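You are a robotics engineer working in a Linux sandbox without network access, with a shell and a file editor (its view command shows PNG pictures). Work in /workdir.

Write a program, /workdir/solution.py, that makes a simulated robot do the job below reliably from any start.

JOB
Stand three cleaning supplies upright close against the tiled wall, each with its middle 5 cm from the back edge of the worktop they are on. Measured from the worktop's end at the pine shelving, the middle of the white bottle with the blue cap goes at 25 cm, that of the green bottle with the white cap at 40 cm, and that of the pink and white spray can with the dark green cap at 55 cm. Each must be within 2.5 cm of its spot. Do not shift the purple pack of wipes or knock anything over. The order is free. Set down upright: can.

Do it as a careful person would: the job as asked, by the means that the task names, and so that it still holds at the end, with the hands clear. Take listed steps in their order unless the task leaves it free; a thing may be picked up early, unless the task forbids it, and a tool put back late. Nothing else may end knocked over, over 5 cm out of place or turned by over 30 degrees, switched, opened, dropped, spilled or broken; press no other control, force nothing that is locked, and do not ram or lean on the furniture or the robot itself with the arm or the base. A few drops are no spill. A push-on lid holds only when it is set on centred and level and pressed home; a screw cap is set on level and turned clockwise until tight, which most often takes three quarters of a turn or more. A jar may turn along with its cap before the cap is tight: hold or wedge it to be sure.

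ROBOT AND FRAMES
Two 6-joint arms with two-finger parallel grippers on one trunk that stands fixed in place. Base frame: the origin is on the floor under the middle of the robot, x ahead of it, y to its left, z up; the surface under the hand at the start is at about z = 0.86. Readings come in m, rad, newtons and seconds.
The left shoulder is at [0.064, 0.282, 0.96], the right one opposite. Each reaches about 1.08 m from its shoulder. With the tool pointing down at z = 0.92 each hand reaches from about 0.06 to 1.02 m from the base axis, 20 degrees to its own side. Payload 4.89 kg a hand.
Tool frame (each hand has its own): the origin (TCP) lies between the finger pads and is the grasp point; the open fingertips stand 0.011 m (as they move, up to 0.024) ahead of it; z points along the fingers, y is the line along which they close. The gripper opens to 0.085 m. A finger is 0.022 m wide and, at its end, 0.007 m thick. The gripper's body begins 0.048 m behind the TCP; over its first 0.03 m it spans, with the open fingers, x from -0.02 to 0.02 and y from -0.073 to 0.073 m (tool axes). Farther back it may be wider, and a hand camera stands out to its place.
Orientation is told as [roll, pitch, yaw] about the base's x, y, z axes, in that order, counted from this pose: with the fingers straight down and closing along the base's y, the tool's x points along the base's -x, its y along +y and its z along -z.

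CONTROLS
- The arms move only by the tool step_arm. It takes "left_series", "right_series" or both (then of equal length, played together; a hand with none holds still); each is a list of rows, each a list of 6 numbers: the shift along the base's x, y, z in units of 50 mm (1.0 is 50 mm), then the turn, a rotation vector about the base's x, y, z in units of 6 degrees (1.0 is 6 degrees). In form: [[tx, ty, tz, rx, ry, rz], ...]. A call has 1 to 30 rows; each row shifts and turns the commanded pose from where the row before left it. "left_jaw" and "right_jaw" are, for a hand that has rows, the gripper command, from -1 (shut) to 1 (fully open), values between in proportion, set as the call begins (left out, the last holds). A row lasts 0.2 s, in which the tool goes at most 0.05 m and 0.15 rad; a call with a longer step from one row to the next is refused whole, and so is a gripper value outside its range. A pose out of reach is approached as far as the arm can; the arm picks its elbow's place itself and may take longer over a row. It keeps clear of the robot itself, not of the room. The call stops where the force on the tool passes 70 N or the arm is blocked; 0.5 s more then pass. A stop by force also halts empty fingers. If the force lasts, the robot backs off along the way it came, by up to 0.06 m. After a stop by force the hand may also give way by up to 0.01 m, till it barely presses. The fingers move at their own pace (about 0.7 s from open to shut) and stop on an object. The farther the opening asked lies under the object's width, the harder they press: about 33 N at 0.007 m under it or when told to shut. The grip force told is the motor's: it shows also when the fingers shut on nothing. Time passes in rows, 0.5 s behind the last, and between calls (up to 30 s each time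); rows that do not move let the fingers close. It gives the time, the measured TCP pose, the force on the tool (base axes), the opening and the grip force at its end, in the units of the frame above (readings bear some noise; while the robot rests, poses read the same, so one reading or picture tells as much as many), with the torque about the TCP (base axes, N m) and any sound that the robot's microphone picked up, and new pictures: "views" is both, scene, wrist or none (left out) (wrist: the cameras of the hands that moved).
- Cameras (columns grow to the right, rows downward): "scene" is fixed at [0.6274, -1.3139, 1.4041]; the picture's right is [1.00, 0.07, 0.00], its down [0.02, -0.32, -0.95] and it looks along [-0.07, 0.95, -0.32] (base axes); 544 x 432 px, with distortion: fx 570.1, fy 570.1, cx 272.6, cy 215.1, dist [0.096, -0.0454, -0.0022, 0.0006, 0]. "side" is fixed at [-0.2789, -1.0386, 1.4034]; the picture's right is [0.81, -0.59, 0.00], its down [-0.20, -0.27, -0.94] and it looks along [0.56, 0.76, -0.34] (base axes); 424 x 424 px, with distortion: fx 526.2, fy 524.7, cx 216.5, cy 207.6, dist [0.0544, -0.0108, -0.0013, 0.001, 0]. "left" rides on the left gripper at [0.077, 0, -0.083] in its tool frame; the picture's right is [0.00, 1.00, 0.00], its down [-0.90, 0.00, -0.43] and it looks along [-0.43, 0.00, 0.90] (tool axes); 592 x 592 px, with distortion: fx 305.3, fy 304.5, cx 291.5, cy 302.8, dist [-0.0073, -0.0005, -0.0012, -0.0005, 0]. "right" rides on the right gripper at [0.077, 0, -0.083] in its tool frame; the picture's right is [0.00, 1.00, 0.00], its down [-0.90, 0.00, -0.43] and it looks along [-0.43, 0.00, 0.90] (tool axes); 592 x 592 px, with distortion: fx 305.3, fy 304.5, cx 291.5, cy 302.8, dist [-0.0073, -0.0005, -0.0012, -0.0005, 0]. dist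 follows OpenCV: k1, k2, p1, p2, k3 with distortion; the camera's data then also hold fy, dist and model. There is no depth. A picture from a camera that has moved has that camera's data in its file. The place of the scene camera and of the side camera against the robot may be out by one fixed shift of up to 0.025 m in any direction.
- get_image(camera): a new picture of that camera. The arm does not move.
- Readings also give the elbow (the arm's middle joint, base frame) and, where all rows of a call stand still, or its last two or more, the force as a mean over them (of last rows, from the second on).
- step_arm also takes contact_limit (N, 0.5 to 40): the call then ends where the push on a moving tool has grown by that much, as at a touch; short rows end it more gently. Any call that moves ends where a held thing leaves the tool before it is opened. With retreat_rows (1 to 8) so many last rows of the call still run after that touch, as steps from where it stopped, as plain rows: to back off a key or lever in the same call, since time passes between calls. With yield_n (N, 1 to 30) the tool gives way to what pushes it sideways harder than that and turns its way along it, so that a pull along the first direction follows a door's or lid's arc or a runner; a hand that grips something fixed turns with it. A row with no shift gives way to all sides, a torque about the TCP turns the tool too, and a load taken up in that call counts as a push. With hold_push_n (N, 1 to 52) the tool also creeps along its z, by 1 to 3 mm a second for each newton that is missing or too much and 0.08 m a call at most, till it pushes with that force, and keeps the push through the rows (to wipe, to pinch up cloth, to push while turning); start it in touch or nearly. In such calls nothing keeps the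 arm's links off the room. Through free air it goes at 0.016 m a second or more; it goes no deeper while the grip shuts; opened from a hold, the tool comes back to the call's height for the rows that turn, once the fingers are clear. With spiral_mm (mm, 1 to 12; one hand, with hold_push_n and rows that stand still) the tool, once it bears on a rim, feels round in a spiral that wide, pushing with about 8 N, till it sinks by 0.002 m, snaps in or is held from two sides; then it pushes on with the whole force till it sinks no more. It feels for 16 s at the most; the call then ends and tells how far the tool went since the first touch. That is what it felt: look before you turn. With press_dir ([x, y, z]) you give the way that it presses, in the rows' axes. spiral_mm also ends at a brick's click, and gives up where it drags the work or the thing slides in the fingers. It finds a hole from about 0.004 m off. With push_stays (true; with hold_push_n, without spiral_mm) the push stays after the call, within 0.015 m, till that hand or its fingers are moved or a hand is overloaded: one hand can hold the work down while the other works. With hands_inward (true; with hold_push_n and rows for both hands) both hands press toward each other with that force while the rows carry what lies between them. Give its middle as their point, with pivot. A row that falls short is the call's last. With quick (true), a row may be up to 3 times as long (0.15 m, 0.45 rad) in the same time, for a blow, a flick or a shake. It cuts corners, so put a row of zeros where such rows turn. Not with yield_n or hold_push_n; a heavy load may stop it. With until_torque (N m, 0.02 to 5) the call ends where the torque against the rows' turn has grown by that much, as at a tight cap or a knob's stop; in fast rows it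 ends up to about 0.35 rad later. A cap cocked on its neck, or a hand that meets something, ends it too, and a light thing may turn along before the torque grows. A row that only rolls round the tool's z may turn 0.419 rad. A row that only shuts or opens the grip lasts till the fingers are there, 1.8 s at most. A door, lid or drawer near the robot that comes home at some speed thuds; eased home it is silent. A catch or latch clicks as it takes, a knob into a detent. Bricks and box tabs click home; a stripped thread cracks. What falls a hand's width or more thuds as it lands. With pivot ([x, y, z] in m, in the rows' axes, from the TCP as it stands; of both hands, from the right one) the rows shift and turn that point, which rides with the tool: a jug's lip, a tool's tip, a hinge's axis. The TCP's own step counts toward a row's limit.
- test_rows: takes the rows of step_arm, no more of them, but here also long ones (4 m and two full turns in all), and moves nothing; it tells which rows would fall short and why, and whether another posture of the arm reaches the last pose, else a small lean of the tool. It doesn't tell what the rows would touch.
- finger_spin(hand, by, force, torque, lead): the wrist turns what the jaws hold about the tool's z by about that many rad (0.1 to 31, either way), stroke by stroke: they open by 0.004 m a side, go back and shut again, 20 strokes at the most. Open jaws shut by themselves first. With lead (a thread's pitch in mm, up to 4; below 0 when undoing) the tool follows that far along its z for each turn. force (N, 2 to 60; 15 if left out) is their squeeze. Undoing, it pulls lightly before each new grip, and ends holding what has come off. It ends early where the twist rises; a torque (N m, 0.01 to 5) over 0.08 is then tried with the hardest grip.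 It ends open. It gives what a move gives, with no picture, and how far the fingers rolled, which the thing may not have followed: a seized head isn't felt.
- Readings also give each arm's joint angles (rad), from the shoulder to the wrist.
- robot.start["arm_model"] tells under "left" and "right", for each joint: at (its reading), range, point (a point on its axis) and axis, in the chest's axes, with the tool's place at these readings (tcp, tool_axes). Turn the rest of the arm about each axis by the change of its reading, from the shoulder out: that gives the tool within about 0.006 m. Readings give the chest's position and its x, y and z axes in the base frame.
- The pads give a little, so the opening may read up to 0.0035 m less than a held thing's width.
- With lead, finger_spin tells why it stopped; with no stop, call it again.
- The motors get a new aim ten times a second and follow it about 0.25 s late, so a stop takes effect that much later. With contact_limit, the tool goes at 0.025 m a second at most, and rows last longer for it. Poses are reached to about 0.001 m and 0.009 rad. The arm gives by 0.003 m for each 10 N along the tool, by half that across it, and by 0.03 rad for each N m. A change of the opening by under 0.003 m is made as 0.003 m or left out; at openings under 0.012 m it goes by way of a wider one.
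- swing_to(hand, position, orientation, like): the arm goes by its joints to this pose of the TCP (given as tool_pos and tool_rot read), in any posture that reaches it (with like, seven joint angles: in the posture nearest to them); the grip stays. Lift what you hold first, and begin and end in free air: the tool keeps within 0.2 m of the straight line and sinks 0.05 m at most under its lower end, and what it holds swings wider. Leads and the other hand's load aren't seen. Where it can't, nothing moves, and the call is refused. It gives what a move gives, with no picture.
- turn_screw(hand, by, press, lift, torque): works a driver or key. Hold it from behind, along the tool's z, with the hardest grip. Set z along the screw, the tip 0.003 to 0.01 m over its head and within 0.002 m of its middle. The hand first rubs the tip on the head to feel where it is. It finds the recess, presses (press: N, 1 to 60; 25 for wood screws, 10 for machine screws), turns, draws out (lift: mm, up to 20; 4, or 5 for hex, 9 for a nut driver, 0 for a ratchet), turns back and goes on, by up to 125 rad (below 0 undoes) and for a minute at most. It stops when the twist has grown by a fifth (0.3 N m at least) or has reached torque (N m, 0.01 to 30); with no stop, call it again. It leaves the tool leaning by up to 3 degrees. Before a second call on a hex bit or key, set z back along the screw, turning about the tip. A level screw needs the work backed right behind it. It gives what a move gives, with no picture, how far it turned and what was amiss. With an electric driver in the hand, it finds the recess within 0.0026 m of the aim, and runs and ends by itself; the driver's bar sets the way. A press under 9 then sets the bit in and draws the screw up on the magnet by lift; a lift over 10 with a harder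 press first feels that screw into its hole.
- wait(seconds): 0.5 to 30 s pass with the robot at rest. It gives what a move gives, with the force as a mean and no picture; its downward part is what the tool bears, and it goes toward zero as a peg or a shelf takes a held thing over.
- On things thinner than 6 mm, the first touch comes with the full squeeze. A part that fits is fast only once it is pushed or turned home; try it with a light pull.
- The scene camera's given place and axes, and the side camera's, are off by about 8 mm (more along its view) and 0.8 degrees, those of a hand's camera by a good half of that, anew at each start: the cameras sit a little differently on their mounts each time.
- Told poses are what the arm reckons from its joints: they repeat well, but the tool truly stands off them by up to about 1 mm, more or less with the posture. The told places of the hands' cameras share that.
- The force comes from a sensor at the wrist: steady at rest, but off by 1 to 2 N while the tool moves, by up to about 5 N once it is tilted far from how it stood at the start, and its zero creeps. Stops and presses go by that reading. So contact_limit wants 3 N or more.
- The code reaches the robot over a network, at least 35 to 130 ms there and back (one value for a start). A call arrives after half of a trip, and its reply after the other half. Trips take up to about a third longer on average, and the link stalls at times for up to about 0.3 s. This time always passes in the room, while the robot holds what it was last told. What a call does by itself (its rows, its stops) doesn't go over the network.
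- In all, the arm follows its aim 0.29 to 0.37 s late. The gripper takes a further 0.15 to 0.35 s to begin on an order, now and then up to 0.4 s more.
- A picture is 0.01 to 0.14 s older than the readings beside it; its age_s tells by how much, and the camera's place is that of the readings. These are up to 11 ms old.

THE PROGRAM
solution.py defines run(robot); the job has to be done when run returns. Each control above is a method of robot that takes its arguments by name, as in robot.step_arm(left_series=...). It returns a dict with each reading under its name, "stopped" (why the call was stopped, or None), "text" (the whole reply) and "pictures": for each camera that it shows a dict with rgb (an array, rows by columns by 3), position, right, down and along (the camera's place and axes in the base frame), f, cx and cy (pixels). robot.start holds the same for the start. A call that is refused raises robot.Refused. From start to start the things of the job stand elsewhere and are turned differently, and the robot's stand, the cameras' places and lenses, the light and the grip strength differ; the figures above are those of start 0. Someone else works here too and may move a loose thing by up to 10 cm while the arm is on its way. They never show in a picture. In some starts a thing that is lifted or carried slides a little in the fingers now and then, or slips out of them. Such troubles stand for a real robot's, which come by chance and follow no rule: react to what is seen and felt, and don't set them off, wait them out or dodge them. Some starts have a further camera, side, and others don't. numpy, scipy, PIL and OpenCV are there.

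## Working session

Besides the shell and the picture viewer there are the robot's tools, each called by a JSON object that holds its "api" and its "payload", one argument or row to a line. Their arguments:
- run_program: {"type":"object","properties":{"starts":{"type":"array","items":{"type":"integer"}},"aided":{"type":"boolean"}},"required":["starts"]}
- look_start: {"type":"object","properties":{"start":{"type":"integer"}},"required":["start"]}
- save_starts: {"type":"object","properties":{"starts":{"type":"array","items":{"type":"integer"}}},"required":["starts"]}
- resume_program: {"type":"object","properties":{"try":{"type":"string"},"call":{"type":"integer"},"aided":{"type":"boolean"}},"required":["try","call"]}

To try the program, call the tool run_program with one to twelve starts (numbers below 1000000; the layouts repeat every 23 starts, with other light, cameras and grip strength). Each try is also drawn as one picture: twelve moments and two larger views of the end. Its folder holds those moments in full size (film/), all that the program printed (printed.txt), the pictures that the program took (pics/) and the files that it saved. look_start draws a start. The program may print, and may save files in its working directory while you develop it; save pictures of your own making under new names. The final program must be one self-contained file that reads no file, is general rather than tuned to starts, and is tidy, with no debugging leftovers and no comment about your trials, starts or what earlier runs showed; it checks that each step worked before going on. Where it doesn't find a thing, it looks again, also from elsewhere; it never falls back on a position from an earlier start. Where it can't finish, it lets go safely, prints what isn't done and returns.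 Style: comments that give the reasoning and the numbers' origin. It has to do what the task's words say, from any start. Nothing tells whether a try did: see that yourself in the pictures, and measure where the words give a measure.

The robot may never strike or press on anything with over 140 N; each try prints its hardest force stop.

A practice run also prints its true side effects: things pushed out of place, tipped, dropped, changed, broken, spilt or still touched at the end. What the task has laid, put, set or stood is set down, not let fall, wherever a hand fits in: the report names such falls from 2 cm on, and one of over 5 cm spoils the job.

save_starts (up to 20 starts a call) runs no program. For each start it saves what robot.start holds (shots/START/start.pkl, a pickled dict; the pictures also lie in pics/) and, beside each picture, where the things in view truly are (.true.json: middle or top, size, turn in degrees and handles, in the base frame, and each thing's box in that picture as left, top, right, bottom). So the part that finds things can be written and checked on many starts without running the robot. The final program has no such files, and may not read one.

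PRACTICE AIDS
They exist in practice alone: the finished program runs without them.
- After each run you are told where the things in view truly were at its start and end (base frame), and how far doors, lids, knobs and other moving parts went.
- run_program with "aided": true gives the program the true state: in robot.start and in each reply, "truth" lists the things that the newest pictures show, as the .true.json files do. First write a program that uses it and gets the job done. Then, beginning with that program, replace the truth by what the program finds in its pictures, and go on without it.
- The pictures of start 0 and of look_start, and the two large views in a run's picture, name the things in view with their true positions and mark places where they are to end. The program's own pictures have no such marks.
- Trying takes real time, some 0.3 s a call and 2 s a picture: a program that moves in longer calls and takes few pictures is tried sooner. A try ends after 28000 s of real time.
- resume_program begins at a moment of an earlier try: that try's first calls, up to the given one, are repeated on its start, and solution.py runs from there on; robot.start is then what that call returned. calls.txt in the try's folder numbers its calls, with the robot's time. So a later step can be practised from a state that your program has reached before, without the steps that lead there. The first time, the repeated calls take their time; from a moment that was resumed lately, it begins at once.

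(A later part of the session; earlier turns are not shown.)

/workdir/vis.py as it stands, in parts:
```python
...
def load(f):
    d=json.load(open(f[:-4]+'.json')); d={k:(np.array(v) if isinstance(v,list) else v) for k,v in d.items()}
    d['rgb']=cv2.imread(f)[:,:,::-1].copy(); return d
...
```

{"api": "run_program", "payload": {
  "starts": [210,1003,1017,2026,3001,4242,5150,7777,12345,31415,65444,99994]
}}

```text
start 210: the program ran to its end; ended at 319 s after 145 calls; force stops 0; side effects: none; picture: runs/020_start210/film.png
truly, at the start (base frame, m): cream cleaner middle [0.118, 0.122, 0.82], turned -20.0 degrees; kitchen unit worktop top [0.591, -0.203, 0.86], turned -90.0 degrees; washing-up liquid middle [0.397, 0.0, 0.972], turned 0.0 degrees; air freshener can middle [0.383, 0.151, 0.957], turned -107.0 degrees; pack of floor wipes middle [0.338, -0.381, 0.886], turned 48.0 degrees; lid middle [0.383, 0.151, 1.05], turned -107.0 degrees; wooden scrubbing brush middle [0.54, 0.28, 0.907], turned 0.0 degrees; towel roll middle [0.616, 0.53, 1.051]; vinegar mister button middle [0.703, 0.42, 0.981], slid to -0.0 (shut 0.0, open 0.004); vinegar mister cap middle [0.703, 0.42, 0.978], turned -70.0 degrees; water mister button middle [0.734, 0.371, 0.981], slid to -0.0 (shut 0.0, open 0.004); water mister cap middle [0.734, 0.371, 0.978], turned -70.0 degrees; vinegar mister middle [0.703, 0.42, 0.915], turned -70.0 degrees; soap mister button middle [0.75, 0.428, 0.981], slid to -0.0 (shut 0.0, open 0.004); soap mister cap middle [0.75, 0.428, 0.978], turned -70.0 degrees; sign slider middle [0.592, 0.573, 1.278], slid to 0.0 (shut 0.0, open 0.058)
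truly, at the end (base frame, m): cream cleaner middle [0.937, 0.193, 0.963], turned 130.0 degrees; kitchen unit worktop top [0.591, -0.203, 0.86], turned -90.0 degrees; washing-up liquid middle [0.936, 0.042, 0.973], turned 0.0 degrees; air freshener can middle [0.934, -0.108, 0.957], turned -151.0 degrees; pack of floor wipes middle [0.338, -0.381, 0.886], turned 48.0 degrees; sesame jar middle [0.582, 0.568, 1.544], turned -90.0 degrees; sign slider middle [0.592, 0.573, 1.278], slid to 0.0 (shut 0.0, open 0.058)
truly, parts that move: vinegar mister button slides from 0 (shut) to 4 (open) mm: -0 at the start, -0 to -0 on the way, -0 at the end; water mister button slides from 0 (shut) to 4 (open) mm: -0 at the start, -0 to -0 on the way, -0 at the end; soap mister button slides from 0 (shut) to 4 (open) mm: -0 at the start, -0 to -0 on the way, -0 at the end; sign slider slides from 0 (shut) to 58 (open) mm: 0 at the start, 0 to 0 on the way, 0 at the end; cream cleaner flip lid turns from 0 (shut) to 150 (open) degrees: 0 at the start, 0 to 0 on the way, -0 at the end; top kitchen unit drawer slides from 0 (shut) to 655 (open) mm: 0 at the start, 0 to 0 on the way, 0 at the end
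Done: the white bottle stands 4 mm from its spot.
Done: the green bottle stands 4 mm from its spot.
Done: the spray can stands 6 mm from its spot.

start 1003: the program ran to its end; ended at 274 s after 122 calls; force stops 0; side effects: none; picture: runs/020_start1003/film.png
truly, at the start (base frame, m): cream cleaner middle [0.491, 0.11, 0.963], turned 0.0 degrees; kitchen unit worktop top [0.591, -0.303, 0.86], turned -90.0 degrees; washing-up liquid middle [0.257, 0.195, 0.972], turned 0.0 degrees; air freshener can middle [0.46, 0.194, 0.957], turned 126.0 degrees; pack of floor wipes middle [0.273, -0.44, 0.886], turned 78.0 degrees; lid middle [0.46, 0.194, 1.05], turned 126.0 degrees; cream cleaner flip lid middle [0.491, 0.11, 1.07], turned to -0.0 degrees (shut 0.0, open 150.0); towel roll middle [0.616, 0.43, 1.051]; wooden scrubbing brush middle [0.54, 0.18, 0.907], turned 0.0 degrees; vinegar mister button middle [0.703, 0.32, 0.981], slid to -0.0 (shut 0.0, open 0.004); vinegar mister cap middle [0.703, 0.32, 0.978], turned -70.0 degrees; sponge middle [0.53, -0.27, 0.876]; water mister button middle [0.734, 0.271, 0.981], slid to -0.0 (shut 0.0, open 0.004); water mister cap middle [0.734, 0.271, 0.978], turned -70.0 degrees; nail brush middle [0.615, -0.08, 0.877], turned 88.0 degrees; soap mister button middle [0.75, 0.328, 0.981], slid to -0.0 (shut 0.0, open 0.004)
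truly, at the end (base frame, m): cream cleaner middle [0.937, 0.096, 0.963], turned 9.0 degrees; kitchen unit worktop top [0.591, -0.303, 0.86], turned -90.0 degrees; washing-up liquid middle [0.937, -0.055, 0.972], turned 179.0 degrees; air freshener can middle [0.937, -0.205, 0.957], turned 76.0 degrees; pack of floor wipes middle [0.273, -0.44, 0.886], turned 78.0 degrees; sesame jar middle [0.582, 0.468, 1.544], turned -90.0 degrees; semolina jar middle [0.562, 0.598, 1.539], turned -92.0 degrees; buckwheat jar clip middle [0.5, 0.692, 1.528], turned to -0.0 degrees (shut 0.0, open 80.0)
truly, parts that move: cream cleaner flip lid turns from 0 (shut) to 150 (open) degrees: -0 at the start, -0 to -0 on the way, -0 at the end; vinegar mister button slides from 0 (shut) to 4 (open) mm: -0 at the start, -0 to -0 on the way, -0 at the end; water mister button slides from 0 (shut) to 4 (open) mm: -0 at the start, -0 to -0 on the way, -0 at the end; soap mister button slides from 0 (shut) to 4 (open) mm: -0 at the start, -0 to -0 on the way, -0 at the end; buckwheat jar clip turns from 0 (shut) to 80 (open) degrees: -0 at the start, -0 to -0 on the way, -0 at the end; top kitchen unit drawer slides from 0 (shut) to 655 (open) mm: 0 at the start, 0 to 0 on the way, 0 at the end
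Done: the white bottle stands 5 mm from its spot.
Done: the green bottle stands 6 mm from its spot.
Done: the spray can stands 3 mm from its spot.

start 1017: the program ran to its end; ended at 640 s after 285 calls; force stops 0; side effects: none; picture: runs/020_start1017/film.png
truly, at the start (base frame, m): cream cleaner middle [0.463, 0.246, 0.963], turned 0.0 degrees; kitchen unit worktop top [0.591, -0.203, 0.86], turned -90.0 degrees; washing-up liquid middle [0.293, 0.178, 0.972], turned 0.0 degrees; air freshener can middle [0.228, -0.119, 0.957], turned 71.0 degrees; pack of floor wipes middle [0.337, -0.414, 0.886], turned -171.0 degrees; cream cleaner flip lid middle [0.463, 0.246, 1.07], turned to -0.0 degrees (shut 0.0, open 150.0); wooden scrubbing brush middle [0.54, 0.28, 0.907], turned 0.0 degrees; steel scourer middle [0.64, -0.23, 0.877]; sponge middle [0.53, -0.17, 0.876]; vinegar bowl middle [0.55, -0.34, 0.894], turned 0.0 degrees; water jug middle [0.78, -0.34, 0.965], turned -160.0 degrees; water mister button middle [0.734, 0.371, 0.981], slid to -0.0 (shut 0.0, open 0.004); water mister cap middle [0.734, 0.371, 0.978], turned -70.0 degrees; vinegar mister cap middle [0.703, 0.42, 0.978], turned -70.0 degrees; towel roll middle [0.616, 0.53, 1.051]; soap mister cap middle [0.75, 0.428, 0.978], turned -70.0 degrees
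truly, at the end (base frame, m): cream cleaner middle [0.937, 0.193, 0.963], turned 1.0 degrees; kitchen unit worktop top [0.591, -0.203, 0.86], turned -90.0 degrees; washing-up liquid middle [0.939, 0.044, 0.972], turned -179.0 degrees; air freshener can middle [0.937, -0.106, 0.957], turned 43.0 degrees; pack of floor wipes middle [0.337, -0.414, 0.886], turned -171.0 degrees; sesame jar middle [0.582, 0.568, 1.544], turned -90.0 degrees; sign slider middle [0.592, 0.573, 1.278], slid to 0.0 (shut 0.0, open 0.058)
truly, parts that move: cream cleaner flip lid turns from 0 (shut) to 150 (open) degrees: -0 at the start, -0 to 35.5 on the way, 20.1 at the end; water mister button slides from 0 (shut) to 4 (open) mm: -0 at the start, -0 to -0 on the way, -0 at the end; sign slider slides from 0 (shut) to 58 (open) mm: 0 at the start, 0 to 0 on the way, 0 at the end; vinegar mister button slides from 0 (shut) to 4 (open) mm: -0 at the start, -0 to -0 on the way, -0 at the end; soap mister button slides from 0 (shut) to 4 (open) mm: -0 at the start, -0 to -0 on the way, -0 at the end
The spray can needs another try: it slipped out of the fingers.
The white bottle needs another try: it slipped out of the fingers.
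The green bottle needs another try: it slipped out of the fingers.
The white bottle needs another try: it slipped out of the fingers.
Done: the white bottle stands 1 mm from its spot.
Done: the green bottle stands 2 mm from its spot.
Done: the spray can stands 2 mm from its spot.

start 2026: the program ran to its end; ended at 339 s after 144 calls; force stops 0; side effects: none; picture: runs/020_start2026/film.png
truly, at the start (base frame, m): cream cleaner middle [0.241, 0.177, 0.963], turned 0.0 degrees; kitchen unit worktop top [0.591, -0.253, 0.86], turned -90.0 degrees; washing-up liquid middle [0.459, 0.005, 0.972], turned 0.0 degrees; air freshener can middle [0.428, 0.12, 0.957], turned 26.0 degrees; pack of floor wipes middle [0.279, -0.126, 0.886], turned -98.0 degrees; lid middle [0.428, 0.12, 1.05], turned 26.0 degrees; wooden scrubbing brush middle [0.54, 0.23, 0.907], turned 0.0 degrees; towel roll middle [0.616, 0.48, 1.051]; cream cleaner flip lid middle [0.241, 0.177, 1.07], turned to -0.0 degrees (shut 0.0, open 150.0); vinegar mister button middle [0.703, 0.37, 0.981], slid to -0.0 (shut 0.0, open 0.004); vinegar mister cap middle [0.703, 0.37, 0.978], turned -70.0 degrees; sponge middle [0.53, -0.22, 0.876]; water mister button middle [0.734, 0.321, 0.981], slid to -0.0 (shut 0.0, open 0.004); water mister cap middle [0.734, 0.321, 0.978], turned -70.0 degrees; nail brush middle [0.615, -0.03, 0.877], turned 88.0 degrees; spray arm middle [0.545, -0.02, 0.868], turned 84.0 degrees
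truly, at the end (base frame, m): cream cleaner middle [0.939, 0.141, 0.963], turned -161.0 degrees; kitchen unit worktop top [0.591, -0.253, 0.86], turned -90.0 degrees; washing-up liquid middle [0.938, -0.008, 0.973], turned -2.0 degrees; air freshener can middle [0.936, -0.158, 0.957], turned -19.0 degrees; pack of floor wipes middle [0.279, -0.126, 0.886], turned -98.0 degrees; sesame jar middle [0.582, 0.518, 1.544], turned -90.0 degrees; sign slider middle [0.592, 0.523, 1.278], slid to 0.0 (shut 0.0, open 0.058); dishwasher sign middle [0.621, 0.528, 1.278], turned 0.0 degrees; semolina jar middle [0.562, 0.648, 1.539], turned -92.0 degrees
truly, parts that move: cream cleaner flip lid turns from 0 (shut) to 150 (open) degrees: -0 at the start, -0 to -0 on the way, -0 at the end; vinegar mister button slides from 0 (shut) to 4 (open) mm: -0 at the start, -0 to -0 on the way, -0 at the end; water mister button slides from 0 (shut) to 4 (open) mm: -0 at the start, -0 to -0 on the way, -0 at the end; sign slider slides from 0 (shut) to 58 (open) mm: 0 at the start, 0 to 0 on the way, 0 at the end; soap mister button slides from 0 (shut) to 4 (open) mm: -0 at the start, -0 to -0 on the way, -0 at the end
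The spray can needs another try: it slipped out of the fingers.
Done: the white bottle stands 2 mm from its spot.
Done: the green bottle stands 2 mm from its spot.
Done: the spray can stands 3 mm from its spot.

start 3001: the program ran to its end; ended at 722 s after 311 calls; force stops 0; side effects: none; picture: runs/020_start3001/film.png
truly, at the start (base frame, m): cream cleaner middle [0.441, 0.379, 0.963], turned 0.0 degrees; kitchen unit worktop top [0.591, -0.253, 0.86], turned -90.0 degrees; washing-up liquid middle [0.452, 0.19, 0.972], turned 0.0 degrees; air freshener can middle [0.325, -0.037, 0.957], turned 12.0 degrees; pack of floor wipes middle [0.286, -0.304, 0.886], turned 7.0 degrees; cream cleaner flip lid middle [0.441, 0.379, 1.07], turned to -0.0 degrees (shut 0.0, open 150.0); lid middle [0.325, -0.037, 1.05], turned 12.0 degrees; nail brush middle [0.615, -0.03, 0.877], turned 88.0 degrees; towel roll middle [0.616, 0.48, 1.051]; sponge middle [0.53, -0.22, 0.876]; spray arm middle [0.545, -0.02, 0.868], turned 84.0 degrees; wooden scrubbing brush middle [0.54, 0.23, 0.907], turned 0.0 degrees; sign slider middle [0.592, 0.523, 1.278], slid to 0.0 (shut 0.0, open 0.058); vinegar mister button middle [0.703, 0.37, 0.981], slid to -0.0 (shut 0.0, open 0.004); vinegar mister cap middle [0.703, 0.37, 0.978], turned -70.0 degrees; dishwasher sign middle [0.621, 0.528, 1.278], turned 0.0 degrees
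truly, at the end (base frame, m): cream cleaner middle [0.936, 0.145, 0.963], turned 22.0 degrees; kitchen unit worktop top [0.591, -0.253, 0.86], turned -90.0 degrees; washing-up liquid middle [0.938, -0.004, 0.973], turned 6.0 degrees; air freshener can middle [0.939, -0.153, 0.957], turned -75.0 degrees; pack of floor wipes middle [0.286, -0.304, 0.886], turned 7.0 degrees; sesame jar middle [0.582, 0.518, 1.544], turned -90.0 degrees; sign slider middle [0.592, 0.523, 1.278], slid to 0.0 (shut 0.0, open 0.058); dishwasher sign middle [0.621, 0.528, 1.278], turned 0.0 degrees; semolina jar middle [0.562, 0.648, 1.539], turned -92.0 degrees; sesame jar lid middle [0.582, 0.518, 1.683], turned to -0.0 degrees (shut 0.0, open 150.0)
truly, parts that move: cream cleaner flip lid turns from 0 (shut) to 150 (open) degrees: -0 at the start, -0 to -0 on the way, -0 at the end; sign slider slides from 0 (shut) to 58 (open) mm: 0 at the start, 0 to 0 on the way, 0 at the end; vinegar mister button slides from 0 (shut) to 4 (open) mm: -0 at the start, -0 to -0 on the way, -0 at the end; water mister button slides from 0 (shut) to 4 (open) mm: -0 at the start, -0 to -0 on the way, -0 at the end; soap mister button slides from 0 (shut) to 4 (open) mm: -0 at the start, -0 to -0 on the way, -0 at the end; sesame jar lid turns from 0 (shut) to 150 (open) degrees: -0 at the start, -0 to -0 on the way, -0 at the end; top kitchen unit drawer slides from 0 (shut) to 655 (open) mm: 0 at the start, 0 to 0 on the way, 0 at the end
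The spray can needs another try: it slipped out of the fingers.
The spray can needs another try: it is not where it was.
The spray can needs another try: it slipped out of the fingers.
The white bottle needs another try: it slipped out of the fingers.
Done: the white bottle stands 3 mm from its spot.
Done: the green bottle stands 3 mm from its spot.
Done: the spray can stands 1 mm from its spot.

start 4242: the program ran to its end; ended at 276 s after 123 calls; force stops 0; side effects: none; picture: runs/020_start4242/film.png
truly, at the start (base frame, m): cream cleaner middle [0.24, 0.183, 0.963], turned 0.0 degrees; kitchen unit worktop top [0.591, -0.253, 0.86], turned -90.0 degrees; washing-up liquid middle [0.246, -0.12, 0.972], turned 0.0 degrees; air freshener can middle [0.334, -0.086, 0.957], turned -105.0 degrees; pack of floor wipes middle [0.335, -0.535, 0.886], turned -151.0 degrees; wooden scrubbing brush middle [0.54, 0.23, 0.907], turned 0.0 degrees; lid middle [0.334, -0.086, 1.05], turned -105.0 degrees; water mister cap middle [0.734, 0.321, 0.978], turned -70.0 degrees; vinegar mister button middle [0.703, 0.37, 0.981], slid to -0.0 (shut 0.0, open 0.004); cream cleaner flip lid middle [0.24, 0.183, 1.07], turned to -0.0 degrees (shut 0.0, open 150.0); vinegar mister cap middle [0.703, 0.37, 0.978], turned -70.0 degrees; sponge middle [0.53, -0.22, 0.876]; towel roll middle [0.616, 0.48, 1.051]; soap mister cap middle [0.75, 0.378, 0.978], turned -70.0 degrees; spray arm middle [0.545, -0.02, 0.868], turned 84.0 degrees; water mister middle [0.734, 0.321, 0.915], turned -70.0 degrees
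truly, at the end (base frame, m): cream cleaner middle [0.937, 0.149, 0.963], turned -161.0 degrees; kitchen unit worktop top [0.591, -0.253, 0.86], turned -90.0 degrees; washing-up liquid middle [0.939, 0.0, 0.973], turned 9.0 degrees; air freshener can middle [0.938, -0.15, 0.957], turned -134.0 degrees; pack of floor wipes middle [0.335, -0.535, 0.886], turned -151.0 degrees; sesame jar middle [0.582, 0.518, 1.544], turned -90.0 degrees; sign slider middle [0.592, 0.523, 1.278], slid to 0.0 (shut 0.0, open 0.058); dishwasher sign middle [0.621, 0.528, 1.278], turned 0.0 degrees; sesame jar lid middle [0.582, 0.518, 1.683], turned to -0.0 degrees (shut 0.0, open 150.0)
truly, parts that move: vinegar mister button slides from 0 (shut) to 4 (open) mm: -0 at the start, -0 to -0 on the way, -0 at the end; cream cleaner flip lid turns from 0 (shut) to 150 (open) degrees: -0 at the start, -0 to -0 on the way, -0 at the end; sign slider slides from 0 (shut) to 58 (open) mm: 0 at the start, 0 to 0 on the way, 0 at the end; water mister button slides from 0 (shut) to 4 (open) mm: -0 at the start, -0 to -0 on the way, -0 at the end; soap mister button slides from 0 (shut) to 4 (open) mm: -0 at the start, -0 to -0 on the way, -0 at the end; sesame jar lid turns from 0 (shut) to 150 (open) degrees: -0 at the start, -0 to -0 on the way, -0 at the end
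Done: the white bottle stands 3 mm from its spot.
Done: the green bottle stands 2 mm from its spot.
Done: the spray can stands 2 mm from its spot.

start 5150: the program ran to its end; ended at 429 s after 177 calls; force stops 0; side effects: none; picture: runs/020_start5150/film.png
truly, at the start (base frame, m): cream cleaner middle [0.425, 0.03, 0.963], turned 0.0 degrees; kitchen unit worktop top [0.591, -0.303, 0.86], turned -90.0 degrees; washing-up liquid middle [0.274, -0.331, 0.972], turned 0.0 degrees; air freshener can middle [0.406, -0.175, 0.957], turned -132.0 degrees; pack of floor wipes middle [0.296, -0.562, 0.886], turned 173.0 degrees; cream cleaner flip lid middle [0.425, 0.03, 1.07], turned to -0.0 degrees (shut 0.0, open 150.0); wooden scrubbing brush middle [0.54, 0.18, 0.907], turned 0.0 degrees; vinegar bowl middle [0.55, -0.44, 0.894], turned 0.0 degrees; water jug middle [0.78, -0.44, 0.965], turned -160.0 degrees; mug middle [0.54, -0.61, 0.907], turned 150.0 degrees; steel scourer middle [0.64, -0.33, 0.877]; water mister cap middle [0.734, 0.271, 0.978], turned -70.0 degrees; vinegar mister button middle [0.703, 0.32, 0.981], slid to -0.0 (shut 0.0, open 0.004); vinegar mister cap middle [0.703, 0.32, 0.978], turned -70.0 degrees; spray arm middle [0.545, -0.07, 0.868], turned 84.0 degrees; nail brush middle [0.615, -0.08, 0.877], turned 88.0 degrees
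truly, at the end (base frame, m): cream cleaner middle [0.936, 0.095, 0.963], turned 28.0 degrees; kitchen unit worktop top [0.591, -0.303, 0.86], turned -90.0 degrees; washing-up liquid middle [0.938, -0.054, 0.973], turned -1.0 degrees; air freshener can middle [0.938, -0.203, 0.957], turned -122.0 degrees; pack of floor wipes middle [0.296, -0.562, 0.886], turned 173.0 degrees; sesame jar middle [0.582, 0.468, 1.544], turned -90.0 degrees; sign slider middle [0.592, 0.473, 1.278], slid to 0.0 (shut 0.0, open 0.058); dishwasher sign middle [0.621, 0.478, 1.278], turned 0.0 degrees
truly, parts that move: cream cleaner flip lid turns from 0 (shut) to 150 (open) degrees: -0 at the start, -0 to -0 on the way, -0 at the end; vinegar mister button slides from 0 (shut) to 4 (open) mm: -0 at the start, -0 to -0 on the way, -0 at the end; sign slider slides from 0 (shut) to 58 (open) mm: 0 at the start, 0 to 0 on the way, 0 at the end; water mister button slides from 0 (shut) to 4 (open) mm: -0 at the start, -0 to -0 on the way, -0 at the end; soap mister button slides from 0 (shut) to 4 (open) mm: -0 at the start, -0 to -0 on the way, -0 at the end
The green bottle needs another try: it is turned otherwise than it seemed.
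The green bottle needs another try: it is turned otherwise than it seemed.
Done: the white bottle stands 5 mm from its spot.
Done: the green bottle stands 3 mm from its spot.
Done: the spray can stands 1 mm from its spot.

start 7777: the program ran to its end; ended at 269 s after 122 calls; force stops 0; side effects: none; picture: runs/020_start7777/film.png
truly, at the start (base frame, m): cream cleaner middle [0.118, 0.122, 0.82], turned -20.0 degrees; kitchen unit worktop top [0.591, -0.203, 0.86], turned -90.0 degrees; washing-up liquid middle [0.397, 0.0, 0.972], turned 0.0 degrees; air freshener can middle [0.383, 0.151, 0.957], turned -107.0 degrees; pack of floor wipes middle [0.338, -0.381, 0.886], turned 48.0 degrees; lid middle [0.383, 0.151, 1.05], turned -107.0 degrees; wooden scrubbing brush middle [0.54, 0.28, 0.907], turned 0.0 degrees; water mister button middle [0.734, 0.371, 0.981], slid to -0.0 (shut 0.0, open 0.004); water mister cap middle [0.734, 0.371, 0.978], turned -70.0 degrees; towel roll middle [0.616, 0.53, 1.051]; vinegar mister cap middle [0.703, 0.42, 0.978], turned -70.0 degrees; sponge middle [0.53, -0.17, 0.876]; sign slider middle [0.592, 0.573, 1.278], slid to 0.0 (shut 0.0, open 0.058); dishwasher sign middle [0.621, 0.578, 1.278], turned 0.0 degrees; soap mister cap middle [0.75, 0.428, 0.978], turned -70.0 degrees; vinegar bowl middle [0.55, -0.34, 0.894], turned 0.0 degrees
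truly, at the end (base frame, m): cream cleaner middle [0.937, 0.195, 0.963], turned 131.0 degrees; kitchen unit worktop top [0.591, -0.203, 0.86], turned -90.0 degrees; washing-up liquid middle [0.939, 0.043, 0.972], turned -1.0 degrees; air freshener can middle [0.938, -0.106, 0.957], turned -147.0 degrees; pack of floor wipes middle [0.338, -0.381, 0.886], turned 48.0 degrees; sign slider middle [0.592, 0.573, 1.278], slid to 0.0 (shut 0.0, open 0.058)
truly, parts that move: water mister button slides from 0 (shut) to 4 (open) mm: -0 at the start, -0 to -0 on the way, -0 at the end; sign slider slides from 0 (shut) to 58 (open) mm: 0 at the start, 0 to 0 on the way, 0 at the end; soap mister button slides from 0 (shut) to 4 (open) mm: -0 at the start, -0 to -0 on the way, -0 at the end; vinegar mister button slides from 0 (shut) to 4 (open) mm: -0 at the start, -0 to -0 on the way, -0 at the end; cream cleaner flip lid turns from 0 (shut) to 150 (open) degrees: 0 at the start, 0 to 0 on the way, -0 at the end; top kitchen unit drawer slides from 0 (shut) to 655 (open) mm: 0 at the start, 0 to 0 on the way, 0 at the end; second kitchen unit drawer slides from 0 (shut) to 655 (open) mm: 0 at the start, 0 to 0 on the way, 0 at the end
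Done: the white bottle stands 4 mm from its spot.
Done: the green bottle stands 3 mm from its spot.
Done: the spray can stands 3 mm from its spot.

start 12345: the program ran to its end; ended at 539 s after 230 calls; force stops 0; side effects: none; picture: runs/020_start12345/film.png
truly, at the start (base frame, m): cream cleaner middle [0.232, 0.177, 0.963], turned 0.0 degrees; kitchen unit worktop top [0.591, -0.303, 0.86], turned -90.0 degrees; washing-up liquid middle [0.41, 0.193, 0.972], turned 0.0 degrees; air freshener can middle [0.391, -0.158, 0.957], turned 24.0 degrees; pack of floor wipes middle [0.355, -0.418, 0.886], turned -104.0 degrees; lid middle [0.391, -0.158, 1.05], turned 24.0 degrees; towel roll middle [0.616, 0.43, 1.051]; wooden scrubbing brush middle [0.54, 0.18, 0.907], turned 0.0 degrees; vinegar mister button middle [0.703, 0.32, 0.981], slid to -0.0 (shut 0.0, open 0.004); vinegar mister cap middle [0.703, 0.32, 0.978], turned -70.0 degrees; sign slider middle [0.592, 0.473, 1.278], slid to 0.0 (shut 0.0, open 0.058); sponge middle [0.53, -0.27, 0.876]; cream cleaner flip lid middle [0.232, 0.177, 1.07], turned to -0.0 degrees (shut 0.0, open 150.0); water mister button middle [0.734, 0.271, 0.981], slid to -0.0 (shut 0.0, open 0.004); water mister cap middle [0.734, 0.271, 0.978], turned -70.0 degrees; dishwasher sign middle [0.621, 0.478, 1.278], turned 0.0 degrees
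truly, at the end (base frame, m): cream cleaner middle [0.938, 0.096, 0.963], turned -156.0 degrees; kitchen unit worktop top [0.591, -0.303, 0.86], turned -90.0 degrees; washing-up liquid middle [0.94, -0.053, 0.972], turned 1.0 degrees; air freshener can middle [0.938, -0.203, 0.957], turned 14.0 degrees; pack of floor wipes middle [0.355, -0.418, 0.886], turned -104.0 degrees; sesame jar middle [0.582, 0.468, 1.544], turned -90.0 degrees; sign slider middle [0.592, 0.473, 1.278], slid to 0.0 (shut 0.0, open 0.058); dishwasher sign middle [0.621, 0.478, 1.278], turned 0.0 degrees
truly, parts that move: vinegar mister button slides from 0 (shut) to 4 (open) mm: -0 at the start, -0 to -0 on the way, -0 at the end; sign slider slides from 0 (shut) to 58 (open) mm: 0 at the start, 0 to 0 on the way, 0 at the end; cream cleaner flip lid turns from 0 (shut) to 150 (open) degrees: -0 at the start, -0 to -0 on the way, -0 at the end; water mister button slides from 0 (shut) to 4 (open) mm: -0 at the start, -0 to -0 on the way, -0 at the end; soap mister button slides from 0 (shut) to 4 (open) mm: -0 at the start, -0 to -0 on the way, -0 at the end; tub light button slides from 0 (shut) to 2 (open) mm: -0 at the start, -0 to -0 on the way, -0 at the end; buckwheat jar clip turns from 0 (shut) to 80 (open) degrees: -0 at the start, -0 to -0 on the way, -0 at the end
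The white bottle needs another try: it slipped out of the fingers.
The white bottle needs another try: it slipped out of the fingers.
The white bottle needs another try: it slipped out of the fingers.
Done: the white bottle stands 3 mm from its spot.
Done: the green bottle stands 1 mm from its spot.
Done: the spray can stands 1 mm from its spot.

start 31415: the program ran to its end; ended at 357 s after 156 calls; force stops 0; side effects: none; picture: runs/020_start31415/film.png
truly, at the start (base frame, m): cream cleaner middle [0.442, 0.168, 0.963], turned 0.0 degrees; kitchen unit worktop top [0.591, -0.203, 0.86], turned -90.0 degrees; washing-up liquid middle [0.275, 0.011, 0.972], turned 0.0 degrees; air freshener can middle [0.233, -0.198, 0.957], turned -160.0 degrees; pack of floor wipes middle [0.308, -0.429, 0.886], turned 176.0 degrees; cream cleaner flip lid middle [0.442, 0.168, 1.07], turned to -0.0 degrees (shut 0.0, open 150.0); wooden scrubbing brush middle [0.54, 0.28, 0.907], turned 0.0 degrees; water mister cap middle [0.734, 0.371, 0.978], turned -70.0 degrees; vinegar mister button middle [0.703, 0.42, 0.981], slid to -0.0 (shut 0.0, open 0.004); lid middle [0.233, -0.198, 1.05], turned -160.0 degrees; vinegar mister cap middle [0.703, 0.42, 0.978], turned -70.0 degrees; vinegar bowl middle [0.55, -0.34, 0.894], turned 0.0 degrees; sponge middle [0.53, -0.17, 0.876]; soap mister button middle [0.75, 0.428, 0.981], slid to -0.0 (shut 0.0, open 0.004); soap mister cap middle [0.75, 0.428, 0.978], turned -70.0 degrees; towel roll middle [0.616, 0.53, 1.051]
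truly, at the end (base frame, m): cream cleaner middle [0.937, 0.197, 0.963], turned 26.0 degrees; kitchen unit worktop top [0.591, -0.203, 0.86], turned -90.0 degrees; washing-up liquid middle [0.94, 0.048, 0.972], turned 1.0 degrees; air freshener can middle [0.938, -0.103, 0.957], turned -149.0 degrees; pack of floor wipes middle [0.308, -0.429, 0.886], turned 176.0 degrees; sesame jar middle [0.582, 0.568, 1.544], turned -90.0 degrees; sign slider middle [0.592, 0.573, 1.278], slid to 0.0 (shut 0.0, open 0.058)
truly, parts that move: cream cleaner flip lid turns from 0 (shut) to 150 (open) degrees: -0 at the start, -0 to -0 on the way, -0 at the end; vinegar mister button slides from 0 (shut) to 4 (open) mm: -0 at the start, -0 to -0 on the way, -0 at the end; soap mister button slides from 0 (shut) to 4 (open) mm: -0 at the start, -0 to -0 on the way, -0 at the end; sign slider slides from 0 (shut) to 58 (open) mm: 0 at the start, 0 to 0 on the way, 0 at the end; water mister button slides from 0 (shut) to 4 (open) mm: -0 at the start, -0 to -0 on the way, -0 at the end
The green bottle needs another try: it is turned otherwise than it seemed.
Done: the white bottle stands 3 mm from its spot.
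Done: the green bottle stands 2 mm from its spot.
Done: the spray can stands 3 mm from its spot.

start 65444: the program ran to its end; ended at 409 s after 170 calls; force stops 0; side effects: none; picture: runs/020_start65444/film.png
truly, at the start (base frame, m): cream cleaner middle [0.318, 0.048, 0.963], turned 0.0 degrees; kitchen unit worktop top [0.641, -0.303, 0.86], turned -90.0 degrees; washing-up liquid middle [0.853, -0.149, 0.885], turned 150.0 degrees; air freshener can middle [0.442, -0.351, 0.957], turned -45.0 degrees; pack of floor wipes middle [0.354, -0.67, 0.886], turned 89.0 degrees; lid middle [0.442, -0.351, 1.05], turned -45.0 degrees; cream cleaner flip lid middle [0.318, 0.048, 1.07], turned to -0.0 degrees (shut 0.0, open 150.0); wooden scrubbing brush middle [0.59, 0.18, 0.907], turned 0.0 degrees; sponge middle [0.58, -0.27, 0.876]; steel scourer middle [0.69, -0.33, 0.877]; towel roll middle [0.666, 0.43, 1.051]; vinegar bowl middle [0.6, -0.44, 0.894], turned 0.0 degrees; vinegar mister cap middle [0.753, 0.32, 0.978], turned -70.0 degrees; water mister button middle [0.784, 0.271, 0.981], slid to -0.0 (shut 0.0, open 0.004); water mister cap middle [0.784, 0.271, 0.978], turned -70.0 degrees; soap mister button middle [0.8, 0.328, 0.981], slid to -0.0 (shut 0.0, open 0.004)
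truly, at the end (base frame, m): cream cleaner middle [0.988, 0.093, 0.963], turned 30.0 degrees; kitchen unit worktop top [0.641, -0.303, 0.86], turned -90.0 degrees; washing-up liquid middle [0.99, -0.057, 0.972], turned -160.0 degrees; air freshener can middle [0.985, -0.206, 0.957], turned -19.0 degrees; pack of floor wipes middle [0.354, -0.67, 0.886], turned 89.0 degrees; sesame jar middle [0.632, 0.468, 1.544], turned -90.0 degrees
truly, parts that move: cream cleaner flip lid turns from 0 (shut) to 150 (open) degrees: -0 at the start, -0 to -0 on the way, -0 at the end; water mister button slides from 0 (shut) to 4 (open) mm: -0 at the start, -0 to -0 on the way, -0 at the end; soap mister button slides from 0 (shut) to 4 (open) mm: -0 at the start, -0 to -0 on the way, -0 at the end; vinegar mister button slides from 0 (shut) to 4 (open) mm: -0 at the start, -0 to -0 on the way, -0 at the end; top kitchen unit drawer slides from 0 (shut) to 655 (open) mm: 0 at the start, 0 to 0 on the way, 0 at the end; second kitchen unit drawer slides from 0 (shut) to 655 (open) mm: 0 at the start, 0 to 0 on the way, 0 at the end; sign slider slides from 0 (shut) to 58 (open) mm: 0 at the start, 0 to 0 on the way, 0 at the end
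Done: the white bottle stands 3 mm from its spot.
Done: the green bottle stands 2 mm from its spot.
Done: the spray can stands 5 mm from its spot.

start 99994: the program ran to its end; ended at 790 s after 325 calls; force stops 0; side effects: none; picture: runs/020_start99994/film.png
truly, at the start (base frame, m): cream cleaner middle [0.528, 0.534, 0.963], turned 0.0 degrees; kitchen unit worktop top [0.591, -0.053, 0.86], turned -90.0 degrees; washing-up liquid middle [0.272, 0.446, 0.972], turned 0.0 degrees; air freshener can middle [0.263, 0.097, 0.957], turned -17.0 degrees; pack of floor wipes middle [0.321, -0.152, 0.886], turned 141.0 degrees; cream cleaner flip lid middle [0.528, 0.534, 1.07], turned to -0.0 degrees (shut 0.0, open 150.0); towel roll middle [0.616, 0.68, 1.051]; vinegar mister button middle [0.703, 0.57, 0.981], slid to -0.0 (shut 0.0, open 0.004); vinegar mister cap middle [0.703, 0.57, 0.978], turned -70.0 degrees; lid middle [0.263, 0.097, 1.05], turned -17.0 degrees; water mister button middle [0.734, 0.521, 0.981], slid to -0.0 (shut 0.0, open 0.004); water mister cap middle [0.734, 0.521, 0.978], turned -70.0 degrees; sign slider middle [0.592, 0.723, 1.278], slid to 0.0 (shut 0.0, open 0.058); sponge middle [0.53, -0.02, 0.876]; dishwasher sign middle [0.621, 0.728, 1.278], turned 0.0 degrees; soap mister button middle [0.75, 0.578, 0.981], slid to -0.0 (shut 0.0, open 0.004)
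truly, at the end (base frame, m): cream cleaner middle [0.943, 0.338, 0.963], turned -1.0 degrees; kitchen unit worktop top [0.591, -0.053, 0.86], turned -90.0 degrees; washing-up liquid middle [0.94, 0.188, 0.972], turned -15.0 degrees; air freshener can middle [0.938, 0.038, 0.957], turned -40.0 degrees; pack of floor wipes middle [0.321, -0.152, 0.886], turned 141.0 degrees
truly, parts that move: cream cleaner flip lid turns from 0 (shut) to 150 (open) degrees: -0 at the start, -0 to -0 on the way, -0 at the end; vinegar mister button slides from 0 (shut) to 4 (open) mm: -0 at the start, -0 to -0 on the way, -0 at the end; water mister button slides from 0 (shut) to 4 (open) mm: -0 at the start, -0 to -0 on the way, -0 at the end; sign slider slides from 0 (shut) to 58 (open) mm: 0 at the start, 0 to 0 on the way, 0 at the end; soap mister button slides from 0 (shut) to 4 (open) mm: -0 at the start, -0 to -0 on the way, -0 at the end
The green bottle needs another try: it is turned otherwise than it seemed.
The white bottle needs another try: it slipped out of the fingers.
The white bottle needs another try: it slipped out of the fingers.
The white bottle needs another try: it slipped out of the fingers.
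Done: the white bottle stands 3 mm from its spot.
Done: the green bottle stands 3 mm from its spot.
Done: the spray can stands 3 mm from its spot.
```

View /workdir/runs/020_start1017/film.png

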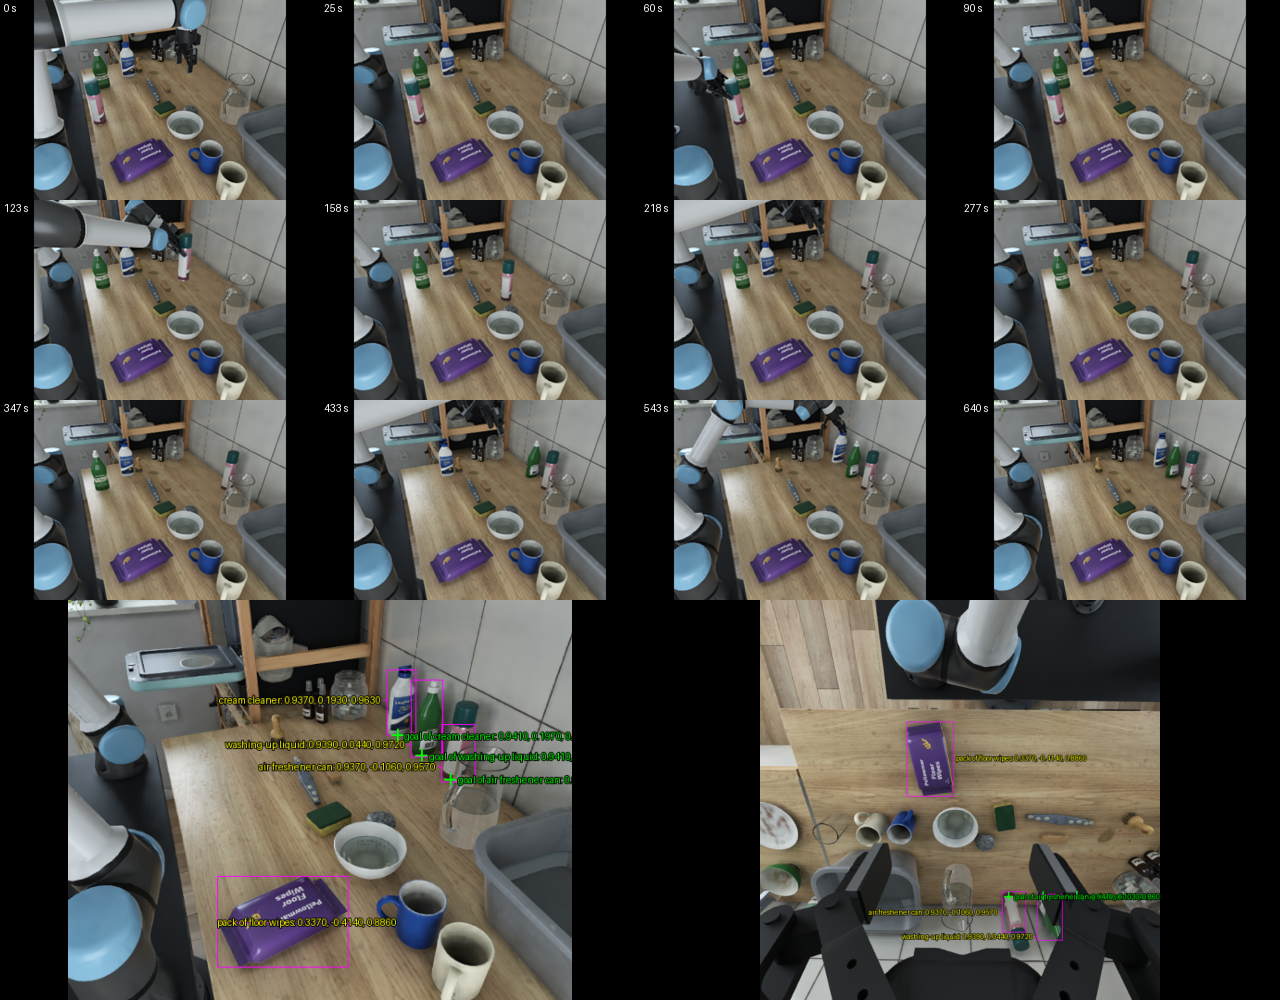

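View /workdir/runs/020_start99994/film.png

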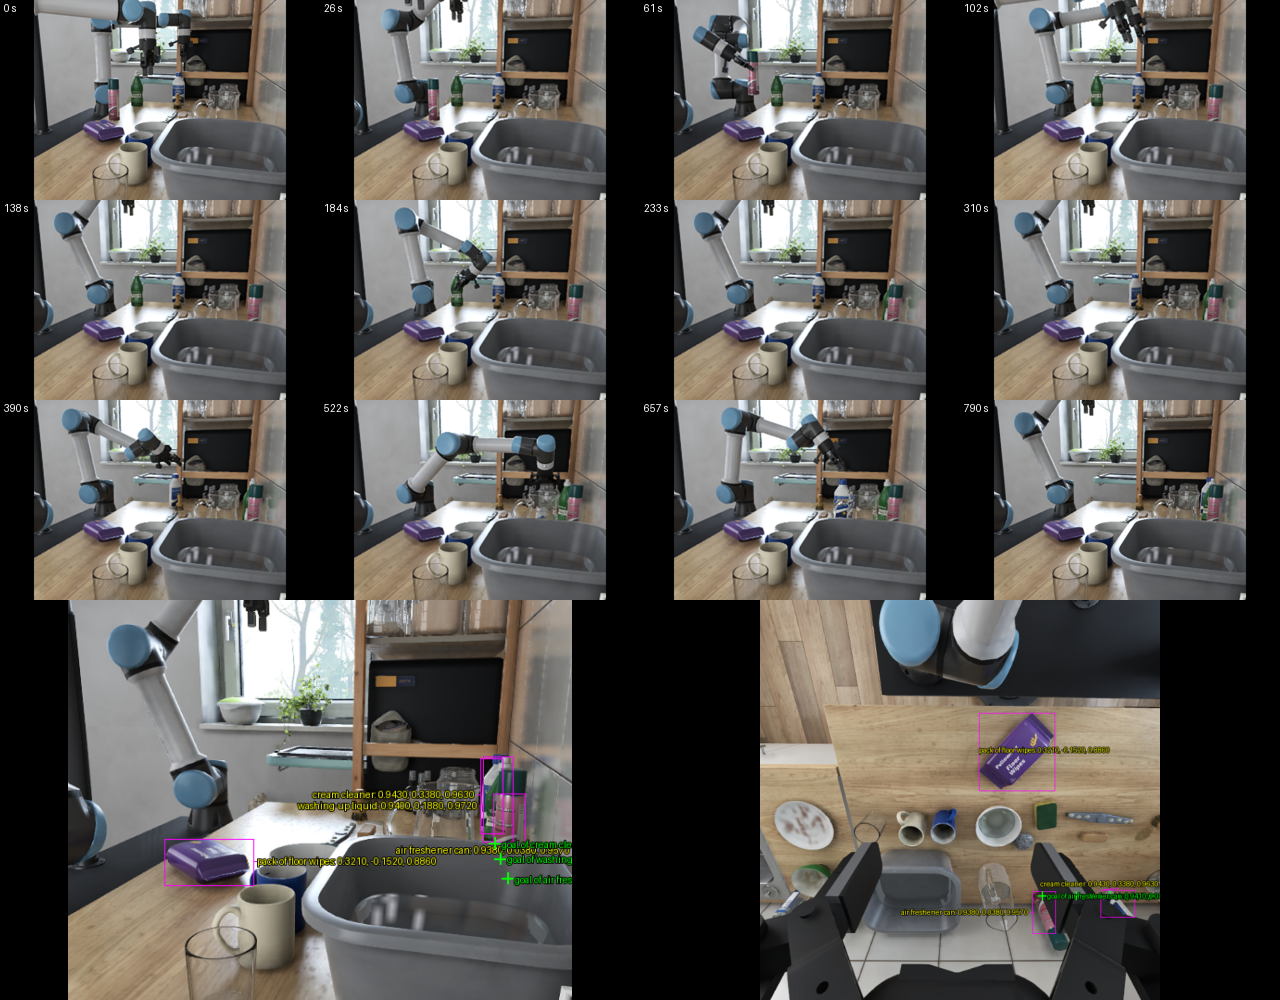

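```bash
cd /workdir; python3 - <<'E'
import glob,json,numpy as np
for f in sorted(glob.glob('runs/020_start1017/pics/*.json')):
    d=json.load(open(f))
    if 'position' in d and d['position'][2]<1.28: print(f.split('/')[-1][:-5],np.round(d['position'],2).tolist(),end='; ')
E
```

```text
000_left [0.42, 0.26, 1.21]; 000_right [0.51, -0.23, 1.21]; 026_right [0.11, -0.08, 1.13]; 028_right [0.11, -0.08, 1.06]; 032_right [0.11, -0.08, 1.0]; 034_right [0.11, -0.08, 1.02]; 056_right [0.11, -0.08, 1.13]; 058_right [0.11, -0.08, 1.06]; 062_right [0.11, -0.08, 1.0]; 064_right [0.11, -0.08, 1.02]; 067_right [0.11, -0.08, 1.13]; 069_right [0.33, -0.07, 1.13]; 072_right [0.54, -0.05, 1.13]; 094_right [0.56, -0.11, 1.13]; 096_right [0.56, -0.11, 1.06]; 100_right [0.56, -0.11, 0.99]; 102_right [0.56, -0.11, 1.02]; 104_right [0.56, -0.11, 1.13]; 106_right [0.76, -0.04, 1.13]; 109_right [0.83, -0.04, 1.02]; 111_right [0.83, -0.04, 0.99]; 129_left [0.34, 0.25, 1.16]; 131_left [0.34, 0.25, 1.09]; 135_left [0.34, 0.25, 1.02]; 137_left [0.34, 0.25, 1.05]; 158_right [0.42, 0.18, 1.13]; 160_right [0.42, 0.18, 1.04]; 164_right [0.42, 0.18, 0.96]; 166_right [0.42, 0.18, 0.98]; 169_right [0.42, 0.18, 1.08]; 171_right [0.42, 0.18, 1.11]; 193_right [0.41, 0.15, 1.13]; 195_right [0.41, 0.16, 1.04]; 198_right [0.41, 0.16, 0.96]; 200_right [0.41, 0.16, 0.99]; 202_right [0.41, 0.16, 1.09]; 205_right [0.51, 0.05, 1.09]; 207_right [0.57, -0.01, 1.09]; 209_right [0.57, -0.01, 1.1]; 211_right [0.64, -0.0, 1.1]; 213_right [0.75, 0.04, 1.1]; 216_right [0.81, 0.04, 0.99]; 218_right [0.81, 0.04, 0.96]; 234_left [0.34, 0.27, 1.15]; 236_left [0.34, 0.27, 1.09]; 240_left [0.34, 0.27, 1.02]; 242_left [0.34, 0.27, 1.05]; 244_left [0.34, 0.27, 1.16]; 246_left [0.46, 0.23, 1.16]; 248_left [0.58, 0.19, 1.16]; 267_left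 [0.61, 0.2, 1.16]; 269_left [0.61, 0.2, 1.09]; 272_left [0.61, 0.2, 1.02]; 274_left [0.61, 0.2, 1.05]; 276_left [0.61, 0.2, 1.16]; 278_left [0.61, 0.2, 1.18]; 280_left [0.61, 0.2, 1.24]; 282_left [0.75, 0.19, 1.24]; 285_left [0.82, 0.19, 1.13]; 287_left [0.82, 0.19, 1.1]; 303_left [0.82, 0.21, 1.16]; 305_left [0.82, 0.21, 1.09]; 308_left [0.82, 0.21, 1.02]; 310_left [0.82, 0.21, 1.05]; 312_left [0.82, 0.18, 1.05]; 315_left [0.82, 0.18, 1.02]; 
```

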